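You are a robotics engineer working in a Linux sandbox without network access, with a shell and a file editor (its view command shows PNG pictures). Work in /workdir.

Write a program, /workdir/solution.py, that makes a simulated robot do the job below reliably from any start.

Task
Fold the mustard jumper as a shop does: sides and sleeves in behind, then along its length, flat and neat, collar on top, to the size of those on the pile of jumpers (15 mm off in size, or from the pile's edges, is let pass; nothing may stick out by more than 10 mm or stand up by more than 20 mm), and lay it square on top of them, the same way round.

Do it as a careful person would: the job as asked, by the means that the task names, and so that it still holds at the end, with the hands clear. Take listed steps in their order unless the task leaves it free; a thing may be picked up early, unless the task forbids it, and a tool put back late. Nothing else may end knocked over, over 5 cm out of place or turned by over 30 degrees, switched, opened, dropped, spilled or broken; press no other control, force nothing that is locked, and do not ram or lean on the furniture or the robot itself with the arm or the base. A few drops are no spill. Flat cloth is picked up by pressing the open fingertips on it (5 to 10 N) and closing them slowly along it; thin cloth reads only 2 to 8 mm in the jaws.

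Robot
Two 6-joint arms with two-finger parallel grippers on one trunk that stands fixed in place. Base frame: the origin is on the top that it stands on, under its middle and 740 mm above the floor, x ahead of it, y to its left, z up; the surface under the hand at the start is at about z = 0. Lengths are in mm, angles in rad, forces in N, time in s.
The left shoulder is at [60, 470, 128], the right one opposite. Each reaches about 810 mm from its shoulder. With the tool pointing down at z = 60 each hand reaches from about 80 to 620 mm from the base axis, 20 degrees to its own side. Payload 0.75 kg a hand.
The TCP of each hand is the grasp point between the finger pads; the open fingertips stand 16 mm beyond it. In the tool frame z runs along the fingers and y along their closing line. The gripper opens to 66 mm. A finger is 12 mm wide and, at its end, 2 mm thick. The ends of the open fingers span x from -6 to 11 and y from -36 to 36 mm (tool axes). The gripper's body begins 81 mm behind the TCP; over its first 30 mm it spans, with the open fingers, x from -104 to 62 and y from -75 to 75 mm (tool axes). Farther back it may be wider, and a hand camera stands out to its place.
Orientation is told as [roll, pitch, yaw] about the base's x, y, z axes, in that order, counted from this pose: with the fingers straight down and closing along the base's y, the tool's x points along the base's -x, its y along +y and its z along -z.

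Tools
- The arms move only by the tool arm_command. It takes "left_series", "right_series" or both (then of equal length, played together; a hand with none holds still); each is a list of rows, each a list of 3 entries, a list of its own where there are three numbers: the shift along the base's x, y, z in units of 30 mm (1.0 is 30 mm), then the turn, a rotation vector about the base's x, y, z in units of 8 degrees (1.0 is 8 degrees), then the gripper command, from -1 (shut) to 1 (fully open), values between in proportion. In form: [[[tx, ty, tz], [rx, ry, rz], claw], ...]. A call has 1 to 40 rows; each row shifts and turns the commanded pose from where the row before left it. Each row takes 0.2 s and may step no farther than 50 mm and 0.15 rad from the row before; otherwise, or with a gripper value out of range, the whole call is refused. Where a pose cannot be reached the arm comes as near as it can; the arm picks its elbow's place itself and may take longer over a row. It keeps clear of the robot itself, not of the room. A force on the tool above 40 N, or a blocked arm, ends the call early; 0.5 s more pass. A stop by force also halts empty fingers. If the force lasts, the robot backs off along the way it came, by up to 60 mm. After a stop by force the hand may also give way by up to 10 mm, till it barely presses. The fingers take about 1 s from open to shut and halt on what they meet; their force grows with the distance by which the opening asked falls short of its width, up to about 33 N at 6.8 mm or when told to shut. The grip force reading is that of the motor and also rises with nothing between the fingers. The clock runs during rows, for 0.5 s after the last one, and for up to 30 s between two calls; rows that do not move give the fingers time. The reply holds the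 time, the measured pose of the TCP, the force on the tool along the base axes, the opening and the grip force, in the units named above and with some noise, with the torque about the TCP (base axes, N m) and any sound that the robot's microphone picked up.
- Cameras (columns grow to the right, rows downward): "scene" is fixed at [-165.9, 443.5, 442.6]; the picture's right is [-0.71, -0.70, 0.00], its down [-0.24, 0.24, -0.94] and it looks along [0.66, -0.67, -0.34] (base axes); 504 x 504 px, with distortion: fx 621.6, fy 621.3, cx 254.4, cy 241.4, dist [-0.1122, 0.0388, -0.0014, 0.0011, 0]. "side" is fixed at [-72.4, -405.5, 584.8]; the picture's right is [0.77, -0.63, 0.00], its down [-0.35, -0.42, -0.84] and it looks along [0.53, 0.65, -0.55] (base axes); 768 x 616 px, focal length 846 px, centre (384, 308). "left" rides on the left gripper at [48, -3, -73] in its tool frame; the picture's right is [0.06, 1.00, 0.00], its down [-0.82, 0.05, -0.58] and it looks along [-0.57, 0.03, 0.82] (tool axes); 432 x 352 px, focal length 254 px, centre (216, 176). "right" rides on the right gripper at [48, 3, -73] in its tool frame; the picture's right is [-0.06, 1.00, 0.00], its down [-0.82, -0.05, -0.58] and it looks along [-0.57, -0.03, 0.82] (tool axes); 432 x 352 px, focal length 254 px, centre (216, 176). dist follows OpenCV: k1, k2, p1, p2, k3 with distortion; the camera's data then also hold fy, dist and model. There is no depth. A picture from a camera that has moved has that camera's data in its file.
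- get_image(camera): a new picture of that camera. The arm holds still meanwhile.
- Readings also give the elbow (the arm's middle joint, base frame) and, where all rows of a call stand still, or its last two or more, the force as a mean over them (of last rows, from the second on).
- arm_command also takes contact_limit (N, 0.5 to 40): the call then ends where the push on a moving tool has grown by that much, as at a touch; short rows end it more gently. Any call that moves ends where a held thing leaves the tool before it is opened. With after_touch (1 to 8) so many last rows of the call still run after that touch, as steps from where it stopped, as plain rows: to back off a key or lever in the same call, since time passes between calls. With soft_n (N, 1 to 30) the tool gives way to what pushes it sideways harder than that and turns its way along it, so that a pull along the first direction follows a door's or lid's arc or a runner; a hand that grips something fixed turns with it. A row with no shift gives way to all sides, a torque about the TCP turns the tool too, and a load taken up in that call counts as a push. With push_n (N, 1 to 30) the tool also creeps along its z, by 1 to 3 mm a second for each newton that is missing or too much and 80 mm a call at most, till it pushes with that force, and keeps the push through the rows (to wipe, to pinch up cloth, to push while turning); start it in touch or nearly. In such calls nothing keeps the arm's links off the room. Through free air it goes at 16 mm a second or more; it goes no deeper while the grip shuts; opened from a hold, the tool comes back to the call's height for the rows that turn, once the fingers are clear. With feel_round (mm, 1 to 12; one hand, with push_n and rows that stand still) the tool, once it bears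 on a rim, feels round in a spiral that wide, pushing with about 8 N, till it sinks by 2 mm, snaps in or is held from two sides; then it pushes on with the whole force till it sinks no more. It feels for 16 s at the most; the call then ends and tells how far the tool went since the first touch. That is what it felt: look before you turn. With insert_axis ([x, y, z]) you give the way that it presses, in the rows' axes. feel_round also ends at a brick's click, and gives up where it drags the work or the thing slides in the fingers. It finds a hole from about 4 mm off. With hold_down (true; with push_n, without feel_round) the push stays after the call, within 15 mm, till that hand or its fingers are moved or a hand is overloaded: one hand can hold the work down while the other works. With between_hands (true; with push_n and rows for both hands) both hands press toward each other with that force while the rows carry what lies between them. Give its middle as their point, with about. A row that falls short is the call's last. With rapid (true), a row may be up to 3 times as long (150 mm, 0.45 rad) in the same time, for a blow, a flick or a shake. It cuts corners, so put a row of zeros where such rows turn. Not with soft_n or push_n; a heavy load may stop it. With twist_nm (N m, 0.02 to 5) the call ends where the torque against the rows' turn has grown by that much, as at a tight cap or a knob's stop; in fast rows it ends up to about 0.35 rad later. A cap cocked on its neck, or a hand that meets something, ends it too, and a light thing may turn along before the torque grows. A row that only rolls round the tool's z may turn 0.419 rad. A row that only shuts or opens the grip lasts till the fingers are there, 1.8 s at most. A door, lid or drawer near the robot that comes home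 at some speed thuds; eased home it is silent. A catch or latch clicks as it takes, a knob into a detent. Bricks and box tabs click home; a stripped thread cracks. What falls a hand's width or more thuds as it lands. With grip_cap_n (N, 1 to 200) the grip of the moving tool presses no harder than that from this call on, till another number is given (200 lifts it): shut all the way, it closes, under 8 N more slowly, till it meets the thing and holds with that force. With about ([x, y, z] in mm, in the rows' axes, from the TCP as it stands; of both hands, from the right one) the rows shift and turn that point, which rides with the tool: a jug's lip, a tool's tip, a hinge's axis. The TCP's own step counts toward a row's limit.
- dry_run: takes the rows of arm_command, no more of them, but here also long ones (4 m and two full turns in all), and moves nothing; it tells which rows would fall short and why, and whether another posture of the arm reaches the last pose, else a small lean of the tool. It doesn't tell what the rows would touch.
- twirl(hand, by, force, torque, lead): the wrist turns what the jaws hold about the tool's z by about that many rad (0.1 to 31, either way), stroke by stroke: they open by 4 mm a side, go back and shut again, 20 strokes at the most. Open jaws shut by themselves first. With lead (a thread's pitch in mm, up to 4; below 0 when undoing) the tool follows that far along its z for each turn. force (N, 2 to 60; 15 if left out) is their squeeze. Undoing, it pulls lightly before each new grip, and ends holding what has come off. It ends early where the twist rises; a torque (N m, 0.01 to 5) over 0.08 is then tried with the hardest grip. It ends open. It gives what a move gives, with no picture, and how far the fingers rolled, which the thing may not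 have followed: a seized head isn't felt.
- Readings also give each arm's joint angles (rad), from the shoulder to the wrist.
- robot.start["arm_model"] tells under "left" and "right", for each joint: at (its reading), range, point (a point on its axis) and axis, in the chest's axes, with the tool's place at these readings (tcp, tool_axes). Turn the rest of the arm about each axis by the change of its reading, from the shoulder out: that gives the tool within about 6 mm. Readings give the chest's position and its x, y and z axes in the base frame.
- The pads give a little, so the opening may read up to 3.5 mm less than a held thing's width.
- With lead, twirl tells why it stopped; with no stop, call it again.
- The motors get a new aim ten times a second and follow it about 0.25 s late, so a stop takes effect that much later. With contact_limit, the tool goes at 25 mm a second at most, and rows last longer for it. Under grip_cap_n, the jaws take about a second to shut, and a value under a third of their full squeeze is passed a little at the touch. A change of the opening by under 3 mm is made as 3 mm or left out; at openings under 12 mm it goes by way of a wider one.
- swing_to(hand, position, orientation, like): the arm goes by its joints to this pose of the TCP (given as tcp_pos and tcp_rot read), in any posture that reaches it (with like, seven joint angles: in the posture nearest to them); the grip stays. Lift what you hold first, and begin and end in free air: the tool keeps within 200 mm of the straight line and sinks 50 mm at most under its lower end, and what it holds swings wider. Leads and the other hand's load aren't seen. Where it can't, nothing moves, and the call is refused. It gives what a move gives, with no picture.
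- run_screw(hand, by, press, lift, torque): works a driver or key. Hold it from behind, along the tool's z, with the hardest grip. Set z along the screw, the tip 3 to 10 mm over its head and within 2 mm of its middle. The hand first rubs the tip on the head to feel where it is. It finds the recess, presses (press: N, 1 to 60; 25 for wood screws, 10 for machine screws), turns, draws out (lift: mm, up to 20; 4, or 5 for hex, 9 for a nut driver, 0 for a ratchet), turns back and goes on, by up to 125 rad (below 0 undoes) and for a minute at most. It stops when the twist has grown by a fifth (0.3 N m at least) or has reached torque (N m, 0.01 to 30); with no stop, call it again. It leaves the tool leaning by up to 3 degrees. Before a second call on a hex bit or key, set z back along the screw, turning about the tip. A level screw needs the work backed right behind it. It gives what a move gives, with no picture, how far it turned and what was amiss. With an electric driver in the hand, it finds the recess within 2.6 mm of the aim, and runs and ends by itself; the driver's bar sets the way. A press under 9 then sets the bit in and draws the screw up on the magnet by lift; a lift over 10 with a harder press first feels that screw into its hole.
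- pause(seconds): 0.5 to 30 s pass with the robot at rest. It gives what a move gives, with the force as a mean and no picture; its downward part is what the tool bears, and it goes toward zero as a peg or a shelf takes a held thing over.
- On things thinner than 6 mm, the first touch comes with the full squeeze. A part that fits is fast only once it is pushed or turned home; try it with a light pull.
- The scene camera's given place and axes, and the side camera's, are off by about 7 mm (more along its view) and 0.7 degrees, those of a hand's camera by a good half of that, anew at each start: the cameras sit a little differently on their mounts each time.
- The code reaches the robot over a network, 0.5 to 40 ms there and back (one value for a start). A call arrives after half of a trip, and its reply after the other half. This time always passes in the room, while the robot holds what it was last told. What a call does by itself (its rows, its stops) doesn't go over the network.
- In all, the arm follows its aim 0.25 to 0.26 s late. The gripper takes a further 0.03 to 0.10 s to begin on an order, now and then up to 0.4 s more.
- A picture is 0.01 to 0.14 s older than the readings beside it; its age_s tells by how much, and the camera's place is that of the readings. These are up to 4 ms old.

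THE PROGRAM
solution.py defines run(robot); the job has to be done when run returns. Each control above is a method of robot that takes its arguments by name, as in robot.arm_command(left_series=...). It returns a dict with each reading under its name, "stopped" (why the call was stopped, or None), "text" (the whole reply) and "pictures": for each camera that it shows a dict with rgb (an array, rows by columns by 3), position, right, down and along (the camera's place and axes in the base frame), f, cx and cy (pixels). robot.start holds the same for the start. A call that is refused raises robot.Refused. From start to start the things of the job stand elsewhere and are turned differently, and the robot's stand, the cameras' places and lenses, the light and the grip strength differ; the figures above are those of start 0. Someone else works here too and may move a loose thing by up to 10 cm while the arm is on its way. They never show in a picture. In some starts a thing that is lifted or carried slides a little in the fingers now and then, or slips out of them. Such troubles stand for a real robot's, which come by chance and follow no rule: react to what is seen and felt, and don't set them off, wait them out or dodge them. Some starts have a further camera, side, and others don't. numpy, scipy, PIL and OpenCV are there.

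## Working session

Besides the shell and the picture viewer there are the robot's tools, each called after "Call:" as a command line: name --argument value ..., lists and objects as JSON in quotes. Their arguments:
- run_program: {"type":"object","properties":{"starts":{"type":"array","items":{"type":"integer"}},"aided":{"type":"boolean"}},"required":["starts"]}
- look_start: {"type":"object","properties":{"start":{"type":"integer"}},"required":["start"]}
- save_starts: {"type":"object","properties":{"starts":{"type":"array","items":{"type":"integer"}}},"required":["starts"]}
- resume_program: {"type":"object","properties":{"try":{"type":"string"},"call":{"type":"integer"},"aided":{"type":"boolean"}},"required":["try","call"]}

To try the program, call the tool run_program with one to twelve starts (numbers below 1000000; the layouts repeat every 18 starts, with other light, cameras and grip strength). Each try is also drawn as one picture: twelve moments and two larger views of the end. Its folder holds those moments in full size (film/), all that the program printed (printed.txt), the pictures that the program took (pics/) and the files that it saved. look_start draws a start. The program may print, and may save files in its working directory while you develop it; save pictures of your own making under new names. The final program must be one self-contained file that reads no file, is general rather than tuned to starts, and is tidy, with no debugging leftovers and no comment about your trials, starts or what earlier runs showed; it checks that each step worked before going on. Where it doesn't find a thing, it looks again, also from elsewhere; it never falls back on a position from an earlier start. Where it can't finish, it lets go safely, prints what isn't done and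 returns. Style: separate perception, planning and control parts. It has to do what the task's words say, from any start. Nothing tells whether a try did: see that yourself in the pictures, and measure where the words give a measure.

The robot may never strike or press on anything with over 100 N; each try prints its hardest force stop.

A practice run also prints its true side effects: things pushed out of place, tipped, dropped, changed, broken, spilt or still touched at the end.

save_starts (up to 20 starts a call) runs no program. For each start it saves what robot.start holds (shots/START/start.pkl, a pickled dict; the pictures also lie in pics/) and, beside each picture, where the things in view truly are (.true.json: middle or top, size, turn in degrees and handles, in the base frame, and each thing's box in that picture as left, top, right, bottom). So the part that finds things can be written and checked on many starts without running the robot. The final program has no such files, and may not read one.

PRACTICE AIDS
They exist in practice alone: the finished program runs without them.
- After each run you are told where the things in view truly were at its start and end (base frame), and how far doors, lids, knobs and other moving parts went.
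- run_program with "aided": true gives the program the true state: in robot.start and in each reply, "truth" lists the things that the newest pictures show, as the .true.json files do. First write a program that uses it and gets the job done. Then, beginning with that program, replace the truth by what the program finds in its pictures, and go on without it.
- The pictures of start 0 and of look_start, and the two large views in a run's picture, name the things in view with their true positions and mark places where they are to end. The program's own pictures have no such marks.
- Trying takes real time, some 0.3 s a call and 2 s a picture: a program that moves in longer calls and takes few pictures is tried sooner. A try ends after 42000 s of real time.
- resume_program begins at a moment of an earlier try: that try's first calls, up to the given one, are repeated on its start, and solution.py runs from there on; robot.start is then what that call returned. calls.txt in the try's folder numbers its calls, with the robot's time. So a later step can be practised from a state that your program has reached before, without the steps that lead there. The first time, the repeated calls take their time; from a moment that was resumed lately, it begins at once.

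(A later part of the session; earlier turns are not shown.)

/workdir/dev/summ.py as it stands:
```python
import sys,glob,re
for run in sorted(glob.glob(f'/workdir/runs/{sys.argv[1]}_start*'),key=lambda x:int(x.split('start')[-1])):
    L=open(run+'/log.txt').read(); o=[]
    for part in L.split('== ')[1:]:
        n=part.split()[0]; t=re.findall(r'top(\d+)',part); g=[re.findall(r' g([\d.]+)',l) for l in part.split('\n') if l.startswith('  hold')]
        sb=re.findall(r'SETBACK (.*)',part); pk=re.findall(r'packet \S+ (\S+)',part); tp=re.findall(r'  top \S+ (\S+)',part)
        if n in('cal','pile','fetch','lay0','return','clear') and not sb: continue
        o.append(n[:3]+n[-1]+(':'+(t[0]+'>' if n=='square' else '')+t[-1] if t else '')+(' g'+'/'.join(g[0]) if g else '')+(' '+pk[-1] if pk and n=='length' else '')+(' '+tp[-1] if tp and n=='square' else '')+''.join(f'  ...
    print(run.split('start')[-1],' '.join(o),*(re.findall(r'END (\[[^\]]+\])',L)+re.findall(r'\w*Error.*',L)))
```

```bash
cd /workdir/dev; cp fold_032.txt ../solution.py; python3 summ.py 035 | sed 's/sleL.*sid2/sid2/'; grep -h "SETBACK\|TEXT\|SWING" ../runs/035_start*/log.txt | sort | uniq -c; python3 score.py 035 | sed 's/near.*median//'; python3 score2.py 035 | sed 's/near.*median//'; cp /tmp/s.png score_035.png; for r in ../runs/035_start*; do echo ${r: -3} $(sed -n '/== square/,/== return/p' $r/log.txt | grep -E "bulges|mismatch" | sed -E 's/(\]).*/\1/; s/bulges//'); done
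```

```text
122 sid2:32 g0.0 lenh:44 g3.0 171x167 turn:38 layy:38 g9.2 patt sque:116>116 184x170
146 sid2:33 g2.5 lenh:47 g2.1 171x175 turn:38 layy:38 g8.3 patt sque:120>120 185x165
147 sid2:29 g3.0 lenh:53 g4.3 171x170 turn:47 layy:47 g7.3 patt sque:115>116 183x174 ['the jumper does not lie square on the pile']
150 sid2:34 g4.2 lenh:60 g4.2 175x172 turn:52 layy:52 g9.1 patt sque:115>115 178x179
151 sid2:34 g2.7 lenh:54 g4.2 179x183 turn:49 layy:49 g7.8 patt sque:118>118 173x176
152 sid2:35 g3.2 lenh:43 g2.7 167x178 turn:38 layy:38 g8.4 patt sque:114>114 172x177
153 sid2:37 g2.1 lenh:54 g3.9 182x169 turn:48 layy:48 g10.9 patt sque:118>118 171x178 ['the jumper does not lie square on the pile']
154 sid2:34 g2.0 lenh:57 g2.6 178x170 turn:53 layy:53 g9.9 patt sque:117>117 172x169
155 sid2:30 g2.1 lenh:52 g2.3 176x174 turn:43 layy:43 g9.7 patt sque:115>116 174x179 retn:116 [a move was stopped: stoppe] [the top of the pile is not] ['could not return: the top of the pile is not in view']
156 sid2:32 g2.3 lenh:49 g2.3 173x175 turn:45 layy:45 g11.1 patt sque:116>116 178x175
157 sid2:32 g3.2 lenh:55 g4.0 181x173 turn:47 layy:47 g12.6 patt sque:114>114 174x173
161 sid2:33 g4.4 lenh:56 g4.2 169x170 turn:46 layy:46 g11.2 patt sque:118>118 182x170
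      1    SWING left [462.2, 432.2, 22.3] [462.2, 431.9, 22.3] None
      1   SETBACK a move was stopped: stopped in row 3 (left hand): the force on the tool passed its limit at 41 N (the readings are from after the stop); the commanded pose is now the measured one
      3   SETBACK the top of the pile is not in view
122  [97, 88, 82, 88] max [106, 95, 89, 92] size 186x170 top39 neck[-102, 18] z66
146  [93, 93, 84, 80] max [103, 95, 90, 86] size 186x165 top43 neck[-99, -2] z70
147  [90, 92, 87, 93] max [97, 93, 89, 102] size 183x181 top39 neck[-96, -9] z72
150  [79, 99, 94, 87] max [88, 101, 95, 90] size 179x182 top38 neck[-82, 0] z78
151  [81, 93, 91, 82] max [92, 99, 99, 89] size 174x174 top41 neck[-81, -20] z79
152  [92, 81, 90, 88] max [98, 82, 91, 94] size 174x178 top37 neck[-99, 9] z54
153  [74, 99, 91, 88] max [86, 100, 106, 91] size 173x180 top41 neck[-71, 17] z84
154  [82, 89, 84, 85] max [94, 93, 93, 90] size 172x170 top40 neck[-85, 24] z78
155  [80, 94, 89, 89] max [89, 96, 91, 93] size 174x178 top39 neck[-82, -11] z80
156  [85, 92, 87, 87] max [95, 93, 92, 89] size 178x175 top39 neck[-89, 12] z78
157  [87, 88, 87, 86] max [95, 90, 88, 91] size 176x174 top37 neck[-89, 1] z77
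161  [92, 92, 88, 82] max [101, 93, 95, 86] size 184x170 top41 neck[-95, -1] z74
122  [98, 87, 81, 88] max [106, 94, 88, 92] size 185x169 (200x180) turn -4.8 slab 180x175 W [170, 172, 169, 169, 171]
146  [93, 93, 84, 81] max [100, 95, 89, 86] size 186x165 (196x175) turn 0.7 slab 172x167 W [161, 161, 164, 167, 174]
147  [93, 83, -9223372036854775808, 58] max [103, 91, 123, 63] size 176xnan (194x186) turn 4.6 slab 170x165 W [0, 3, 0, 0, 2]
150  [81, 99, 92, 89] max [90, 100, 94, 91] size 180x181 (190x185) turn -0.3 slab 165x161 W [180, 182, 183, 177, 175]
151  [79, 95, 86, 89] max [89, 98, 92, 93] size 175x175 (188x185) turn 2.1 slab 169x165 W [183, 181, 173, 171, 176]
152  [91, 81, 90, 87] max [97, 83, 92, 92] size 172x177 (180x183) turn -2.4 slab 168x164 W [177, 177, 177, 177, 177]
153  [74, 101, 93, 88] max [86, 102, 107, 90] size 175x181 (188x197) turn 0.8 slab 171x166 W [166, 193, 183, 174, 177]
154  [83, 87, 83, 86] max [94, 91, 92, 91] size 170x169 (186x183) turn -4.6 slab 174x169 W [165, 164, 168, 172, 174]
155  [79, 96, 90, 90] max [90, 98, 92, 94] size 176x180 (189x186) turn 0.6 slab 168x164 W [175, 181, 183, 179, 183]
156  [87, 92, 86, 89] max [95, 93, 91, 91] size 179x175 (189x181) turn -1.8 slab 169x164 W [173, 174, 175, 176, 179]
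157  [88, 91, 89, 87] max [98, 92, 90, 94] size 179x176 (190x183) turn 1.8 slab 163x159 W [167, 173, 176, 177, 182]
161  [91, 92, 87, 82] max [99, 93, 95, 88] size 183x169 (192x183) turn -1.1 slab 173x168 W [161, 163, 169, 176, 182]
mean [ 86.4  91.4   nan  84.6  95.7  94.3  95.3  88.7 156.9 160.8 160.6 160.1
 163.2] sd [ 6.7  5.8  nan  8.3  5.9  5.   9.5  8.  47.7 48.3 48.7 48.3 48.7]
122 95 0 0 [-88 92] 100 0 0 [-88 92]
146 95 0 0 [-90 86] 100 0 0 [-90 86]
147 95 5 18 [-97 100] 95 2 11 [-96 98] 95 21 0 [-122 65]
150 95 38 0 [-99 92] 95 6 0 [-95 91] 95 0 0 [-94 92] 100 0 0 [-94 92]
151 95 28 0 [-101 93] mismatch 0.019 95 0 22 [-90 99] mismatch 0.020 95 0 0 [-92 91] 100 0 0 [-92 91]
152 95 0 6 [-92 96] 95 0 0 [-92 93] 100 0 0 [-92 93]
153 94 29 0 [-104 93] mismatch 0.025 94 12 0 [-103 92] mismatch 0.036 94 14 0 [-103 91] mismatch 0.036
154 94 0 28 [-93 101] 94 0 7 [-93 99] 94 0 0 [-93 90] 99 0 0 [-93 90]
155 95 9 0 [-95 93] 95 0 0 [-91 93] 100 0 0 [-91 93]
156 95 0 0 [-91 90] 100 0 0 [-91 90]
157 93 0 0 [-88 91] 98 0 0 [-88 91]
161 95 0 0 [-94 87] 100 0 0 [-94 87]
numpy/_core/fromnumeric.py:3860: RuntimeWarning: Mean of empty slice.
  return _methods._mean(a, axis=axis, dtype=dtype,
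numpy/_core/_methods.py:144: RuntimeWarning: invalid value encountered in scalar divide
  ret = ret.dtype.type(ret / rcount)
/workdir/dev/score2.py:25: RuntimeWarning: invalid value encountered in cast
  print(name,'near/far/right/left median',np.int_(np.round(md)).tolist(),'max',np.int_(np.round(ext)).tolist(),f'size {md[0]+md[1]:.0f}x{md[2]+md[3]:.0f} ({ext[0]+ext[1]:.0f}x{ext[2]+ext[3]:.0f}) turn {box.frame.heading:.1f} slab {b.length:.0f}x{b.width:.0f} W',np.int_(prof).tolist())
```

View /tmp/s.png

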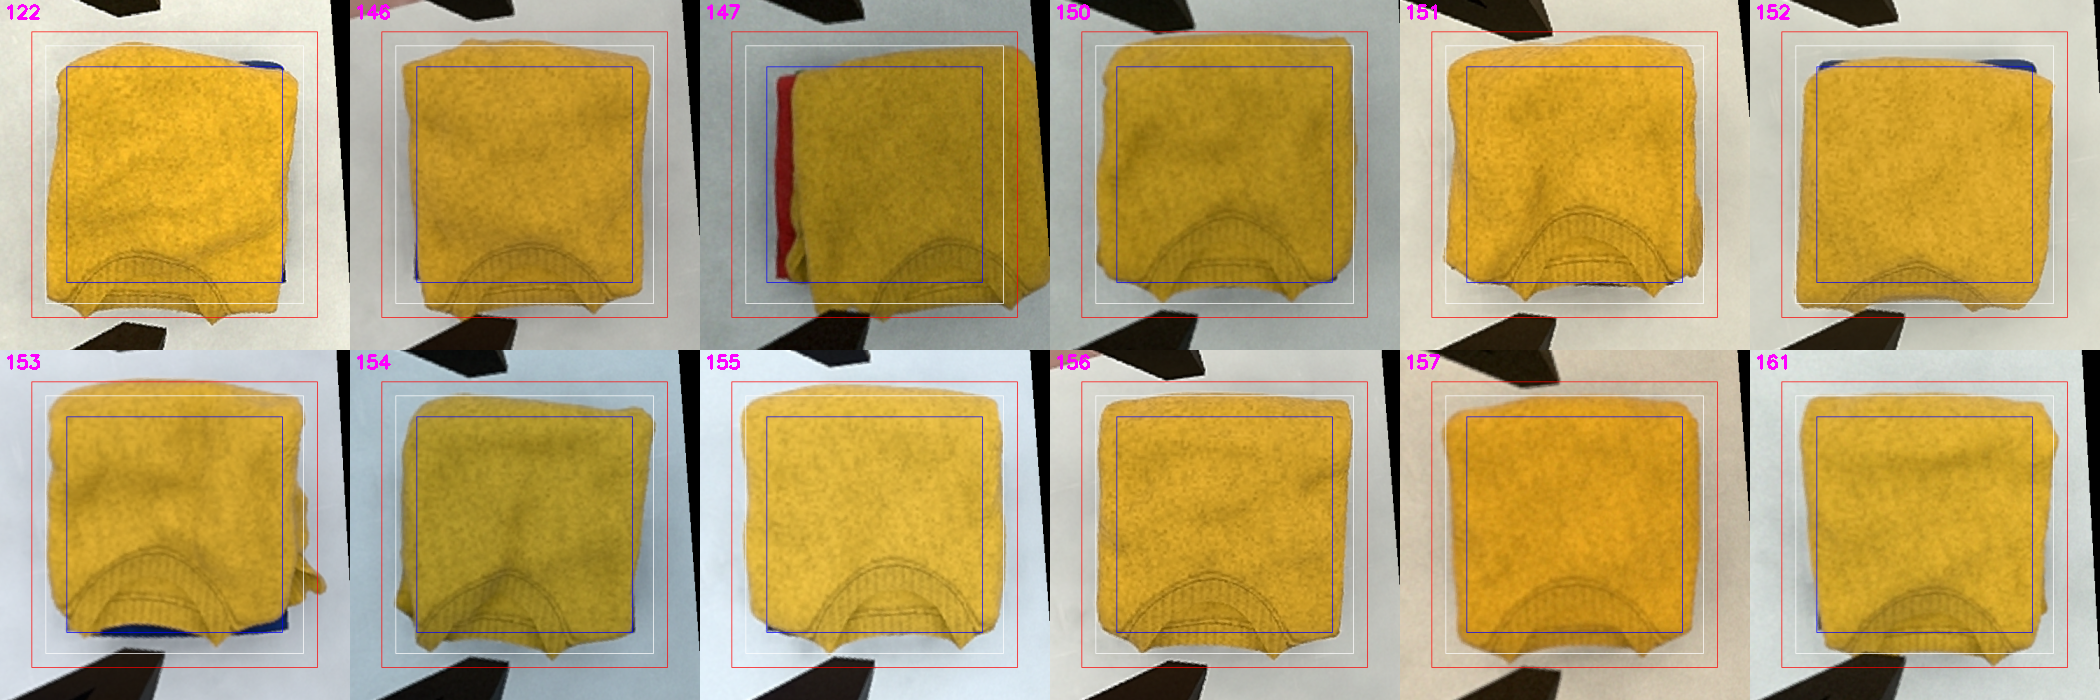

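```bash
cd /workdir; ls; ls runs | tail -30; wc -l dev/src/*.py solution.py; cmp solution.py dev/fold_032.txt && echo same
```

```text
dev
pics
runs
shots
solution.py
start0
029_start122
030_start122
031_start108
031_start122
032_start144
032_start145
032_start147
032_start148
032_start149
032_start150
032_start152
032_start155
032_start158
032_start159
032_start160
032_start176
033_start131
034_start131
035_start122
035_start146
035_start147
035_start150
035_start151
035_start152
035_start153
035_start154
035_start155
035_start156
035_start157
035_start161
   300 dev/src/a_base.py
   297 dev/src/b_perception.py
   270 dev/src/c_planning.py
   280 dev/src/d_control.py
   334 dev/src/e_job.py
  1436 solution.py
  2917 total
same
```

```bash
cd /workdir/dev; cat src/e_job.py
```

```text
# ---------------------------------------------------------------------------------------------
# The job
# ---------------------------------------------------------------------------------------------

TRIES = 4
PINCH_FORCE, DRAG_FORCE, PILE_FORCE = 6, 5, 19
PACKET_HEIGHT = 12
PILE_RIM = 4                    # the pile's corners stand out beyond its sides
PILE_SHOULDER = 3               # its outline lies this far below a pressing fingertip
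STICK_OUT = 10
PILE_GUESSES = ((390, 520), (390, 340), (300, 620), (470, 600))


class Job:
    def __init__(self, robot):
        self.hands = Hands(robot)
        self.frame = None           # the jumper's: at the neck, later in the packet's middle
        self.shape = None           # its outline, as long as nothing has touched it
        self.sleeves_out = [1, -1]
        self.open_sides = [1, -1]
        self.packet = None
        self.pile = self.pile_hue = self.pile_top = self.size = None
        self.home = None            # where the pile stood, once it has been moved
        self.loaded = False
        self.flaws = []

    def steps(self):
        return [("find the jumper", self.calibrate),
                ("measure the pile", self.measure_pile),
                ("fold the left sleeve", lambda: self.fold_sleeve(1)),
                ("fold the right sleeve", lambda: self.fold_sleeve(-1)),
                ("fold the first side", self.fold_side),
                ("fold the second side", self.fold_side),
                ("fold it along its length", self.fold_length),
                ("turn the packet", self.turn_packet),
                ("bring the pile nearer", self.fetch_pile),
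                ("lay the packet on the pile", self.lay_on_pile),
                ("pat it flat", self.pat_flat),
                ("square it up", self.square_up)]

    def persist(self, step):
        """Run a step; after a setback, let go, look afresh and run it again."""
        for tries_left in reversed(range(TRIES)):
            try:
                return step()
            except Setback as setback:
                self.shape = None
                self.free_hands()
                if not tries_left:
                    raise Unfinished(str(setback)) from None

    def free_hands(self):
        for _ in range(TRIES):
            low = [hand for hand in HANDS if self.hands.aim[hand][2] < CLEAR_HEIGHT
                   or self.hands.opening[hand] < FULL_OPENING]
            try:
                if low:
                    self.hands.let_go(low, FULL_OPENING)
                return
            except Setback:
                continue

    # Looking

    def survey(self, centre, half_widths, stagger, z):
        """The jumper's whole outline; if need be, look again from elsewhere."""
        for wider in (0, 50, 130):
            self.hands.travel({hand: survey_pose(arm, centre, half_widths[SIDE[hand]] + wider,
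                                                 stagger)
                               for hand, arm in self.hands.arms.items()}, hold=1)
            shape, seen = mustard_shape([self.hands.look(hand) for hand in HANDS], centre.origin, z)
            if seen > 0.9:
                return shape
            if shape:
                centre = Frame(*shape.centroid, centre.heading)
        raise Setback("the jumper is not wholly in view")

    def look_at_jumper(self):
        if self.shape:
            return
        half_widths = {side: 330 if side in self.sleeves_out else 170 if side in self.open_sides
                       else 130 for side in (1, -1)}
        shape = self.survey(self.frame.moved(180), half_widths, 70, 4 if self.open_sides else 8)
        if self.open_sides:
            self.frame, miss = align(shape, landmarks(self.open_sides), self.frame)
            if miss > 12:
                raise Setback("the jumper does not lie flat")
        else:
            strip = fit_box(lambda z: shape.points, Box(self.frame, 0, 0, 0)).frame
            self.frame = strip.moved(shape.along(strip, 0)[1] - BODY_LENGTH)
        self.shape = shape

    def look_at_packet(self):
        if not self.shape:
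            upright = replace(self.frame, heading=0)
            self.shape = self.survey(upright, {1: 130, -1: 130}, 25, PACKET_HEIGHT)
            self.packet = fit_box(lambda z: self.shape.points, Box(self.frame, 0, 0, 0))
            self.frame = self.packet.frame

    def look_down(self, frame, z, offsets, half_size=135):
        views = []
        for wish in overhead_poses(self.hands.arms["left"], frame, z, offsets, half_size):
            self.hands.travel({"left": wish}, hold=1)
            views.append(self.hands.look("left"))
        return views

    def pile_mask(self, view):
        return view.mustard if self.loaded else view.of_hue(self.pile_hue)

    def find_pile(self):
        for place in PILE_GUESSES:
            view, = self.look_down(Frame(*place, 0), 450, [-40], 200)
            centre, hue = pile_patch(view, 60)
            if centre is not None:
                self.pile_hue = hue
                box = top_box([view], self.pile_mask, Box(Frame(*centre, 0), 0, 0, 60))
                if box:
                    return box
        raise Setback("the pile is not in view")

    def look_at_pile(self, offsets=(0,)):
        """The top of the pile, seen from right above it."""
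        guess = self.pile or self.find_pile()
        for _ in range(3):
            views = self.look_down(guess.frame, guess.height + 315, offsets)
            box = top_box(views, self.pile_mask, guess)
            if box and box.frame.is_near(guess.frame, 35, 45) and min(box.length, box.width) > 120:
                return box, views
            if not box and self.loaded:
                break
            guess = replace(guess, frame=(box or self.find_pile()).frame)
        raise Setback("the top of the pile is not in view")

    def look_at_laid_jumper(self):
        self.stand_aside("right", 100)
        laid, views = self.look_at_pile()
        return laid, views[0]

    def approach(self, ways, mask_of, shape, z):
        """Hover over the ways' starts and make sure that the thing is still there."""
        self.hands.travel({hand: raised(way[0], way[0][2] + HOVER) for hand, way in ways.items()},
                          hold=1)
        views = [self.hands.look(hand) for hand in ways]
        for view, way in zip(views, ways.values()):
            if mismatch(view, mask_of(view), shape, z, way[0][:2]) > 0.1:
                raise Setback("the work is no longer where it was seen")
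        return views

    # Handling

    def stand_aside(self, hand, middle_y):
        self.hands.travel({hand: aside_pose(hand, middle_y)})

    def carry(self, planner, *details):
        """Plan from the survey, then once more from close by, and carry that out."""
        shape, self.shape = self.shape, None
        views = self.approach(planner(shape, *details).ways, lambda view: view.mustard, shape, 8)
        self.hands.carry(planner(refined(shape, views, 5), *details), PINCH_FORCE)

    def drag(self, ways, goal):
        self.approach(ways, lambda view: view.mustard, self.shape, 8)
        self.shape = None
        self.hands.drag(ways, DRAG_FORCE)
        self.frame = goal

    def bring_to(self, goal, y_tolerance):
        for _ in range(3):
            self.look_at_jumper()
            if (abs(self.frame.x - goal.x) < 28 and abs(self.frame.y - goal.y) < y_tolerance
                    and abs(self.frame.heading - goal.heading) < 7):
                return
            self.drag(*pull(self.shape, self.frame, goal))
        self.look_at_jumper()

    # Steps

    def calibrate(self):
        """Find the flat jumper, and learn the arms' errors from its known outline."""
        for centre in (Frame(350, -40, 0), Frame(260, -40, 0), Frame(430, -100, 0)):
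            self.hands.travel({hand: survey_pose(arm, centre, 310, 60)
                               for hand, arm in self.hands.arms.items()}, hold=1)
            views = [self.hands.look(hand) for hand in HANDS]
            shape, _ = mustard_shape(views, centre.origin, FLAT_HEIGHT, carve=False)
            if shape:
                break
        else:
            raise Setback("no mustard jumper is in view")
        frame, _ = align(shape, CUT.points, Frame(*(shape.centroid - CUT.centroid), 0))
        for goals in calibration_poses(frame.world((180, 0))):
            self.hands.travel(goals, hold=1)
            views += [self.hands.look(hand) for hand in HANDS]
        errors, self.frame = calibrate(self.hands.arms, views, frame)
        for hand, arm in self.hands.arms.items():
            arm.correct(errors[hand])

    def measure_pile(self):
        self.pile = None
        self.pile, views = self.look_at_pile((-100, 25))
        if collar_turn(views[-1], self.pile) != 0:
            raise Setback("the pile's collar does not face the robot")
        goal = self.pile.frame.pose((0, 0), self.pile.height + 12)
        self.approach({"left": [goal]}, self.pile_mask, self.pile, self.pile.height)
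        self.pile_top = self.hands.pat({"left": goal}, PINCH_FORCE)["left"]
        self.pile = top_box(views[-1:], self.pile_mask,
                            replace(self.pile, height=self.pile_top - PILE_SHOULDER))
        self.size = np.array([self.pile.length, self.pile.width]) + PILE_RIM

    def fold_sleeve(self, side):
        self.look_at_jumper()
        if overhang(self.shape, self.frame, side) > FOLDED_SLEEVE_REACH:
            self.stand_aside(HAND_ON[-side], self.frame.y)
            self.carry(sleeve_fold, self.frame, side)
            self.look_at_jumper()
        if overhang(self.shape, self.frame, side) > FOLDED_SLEEVE_REACH:
            raise Setback("the sleeve still lies out")
        self.sleeves_out.remove(side)

    def fold_side(self):
        """The side that lies nearer to the middle of the table goes first."""
        self.look_at_jumper()
        side = min(self.open_sides, key=lambda side: side * (self.frame.y - 8))
        self.bring_to(Frame(WORK_X, -side * 35, 0), 28)
        self.carry(side_fold, self.frame, side, self.size[1], len(self.open_sides) == 1)
        self.open_sides.remove(side)
        try:
            self.persist(self.look_at_jumper)
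            if np.ptp(self.shape.across(self.frame, 250)) > 265 - 50 * (not self.open_sides):
                raise Setback("the side did not stay folded")
        except Setback:
            self.open_sides.append(side)
            raise

    def fold_length(self):
        self.bring_to(Frame(WORK_X, 0, 0), 60)
        neck = self.frame
        self.carry(length_fold, neck, self.size[0])
        self.frame = neck.moved(85, turn=-180)
        self.persist(self.look_at_packet)
        if self.packet.length > 0.75 * BODY_LENGTH:
            self.frame = neck
            raise Setback("the hem did not stay on the collar")

    def turn_packet(self):
        for _ in range(4):
            self.look_at_packet()
            if self.frame.is_near(PARKING, 35, 15):
                return
            self.drag(*turning_stroke(self.frame, PARKING))
        raise Setback("the packet does not follow the hands")

    def fetch_pile(self):
        self.stand_aside("right", 0)
        for _ in range(3):
            self.pile, _ = self.look_at_pile()
            start = self.pile.frame
            goal = loading_place(self.home or start)
            if start.is_near(goal, 25, 10):
                return
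            ways = gliding(start, goal, {"left": ((0, 0), 0, 0)}, self.pile_top + 6)
            self.approach(ways, self.pile_mask, self.pile, self.pile.height)
            self.home = self.home or start
            self.hands.drag(ways, PILE_FORCE)
            self.pile = replace(self.pile, frame=goal)
        raise Setback("the pile does not follow the hand")

    def lay_on_pile(self):
        self.shape = None
        self.fetch_pile()
        self.hands.travel(over_far_edge(self.pile, self.pile_top + 45), hold=1)
        views = {hand: self.hands.look(hand) for hand in HANDS}
        far_edges = {hand: far_end(view, self.pile_mask(view), self.pile)
                     for hand, view in views.items()}
        self.turn_packet()
        self.carry(transfer, self.packet, self.pile.frame, self.pile_top, far_edges)
        self.loaded = True
        self.pile = replace(self.pile, height=self.pile_top + 22)

    def pat_flat(self):
        for goals in pats(self.pile.frame, self.pile_top + 32):
            self.hands.travel({hand: raised(goal, goal[2] + 45) for hand, goal in goals.items()})
            self.hands.pat(goals, PINCH_FORCE)

    def square_up(self):
        """Sides that stand out are nudged in, deeper each time that they spring back."""
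        below, half_width = self.pile.frame, self.size[1] / 2 + STICK_OUT
        laid, view = self.look_at_laid_jumper()
        for depth in (9, 13, 17):
            out = bulges(view, self.pile, half_width)
            if len(out) < 3 or not laid.frame.is_near(below, 20, 12):
                break
            rounds = nudges(below, out, half_width, depth, self.pile_top + 11)
            self.approach(rounds[0], self.pile_mask, laid, laid.height)
            for ways in rounds:
                self.hands.nudge(ways)
            laid, view = self.look_at_laid_jumper()
        if not laid.frame.is_near(below, 12, 8) or len(bulges(view, self.pile, half_width + 5)):
            self.flaws.append("the jumper does not lie square on the pile")

    def return_pile(self):
        self.stand_aside("right", 0)
        for tolerance in (15, 20, 25, 35):
            self.pile = replace(self.pile, frame=self.look_at_pile()[0].frame)
            if self.pile.frame.is_near(self.home, tolerance, 15):
                return
            way, reached = pile_push(self.pile.frame, self.home, self.size[1] / 2 + 6)
            self.hands.shove("left", way)
            self.pile = replace(self.pile, frame=reached)
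        raise Setback("the pile does not go back to its place")

    def clear_hands(self):
        self.hands.travel({hand: aside_pose(hand, 0) for hand in HANDS})

    def run(self):
        steps = self.steps()
        for index, (name, step) in enumerate(steps):
            if not self.attempt(name, step):
                self.flaws += [f"not begun: {later}" for later, _ in steps[index + 1:]]
                break
        if self.home:
            self.attempt("put the pile back", self.return_pile)
        self.attempt("clear the hands", self.clear_hands)
        print("\n".join(self.flaws) or "The jumper lies folded on the pile.")

    def attempt(self, name, step):
        try:
            self.persist(step)
        except Unfinished as reason:
            self.flaws.append(f"could not {name}: {reason}")
            return False
        return True


def run(robot):
    Job(robot).run()
```

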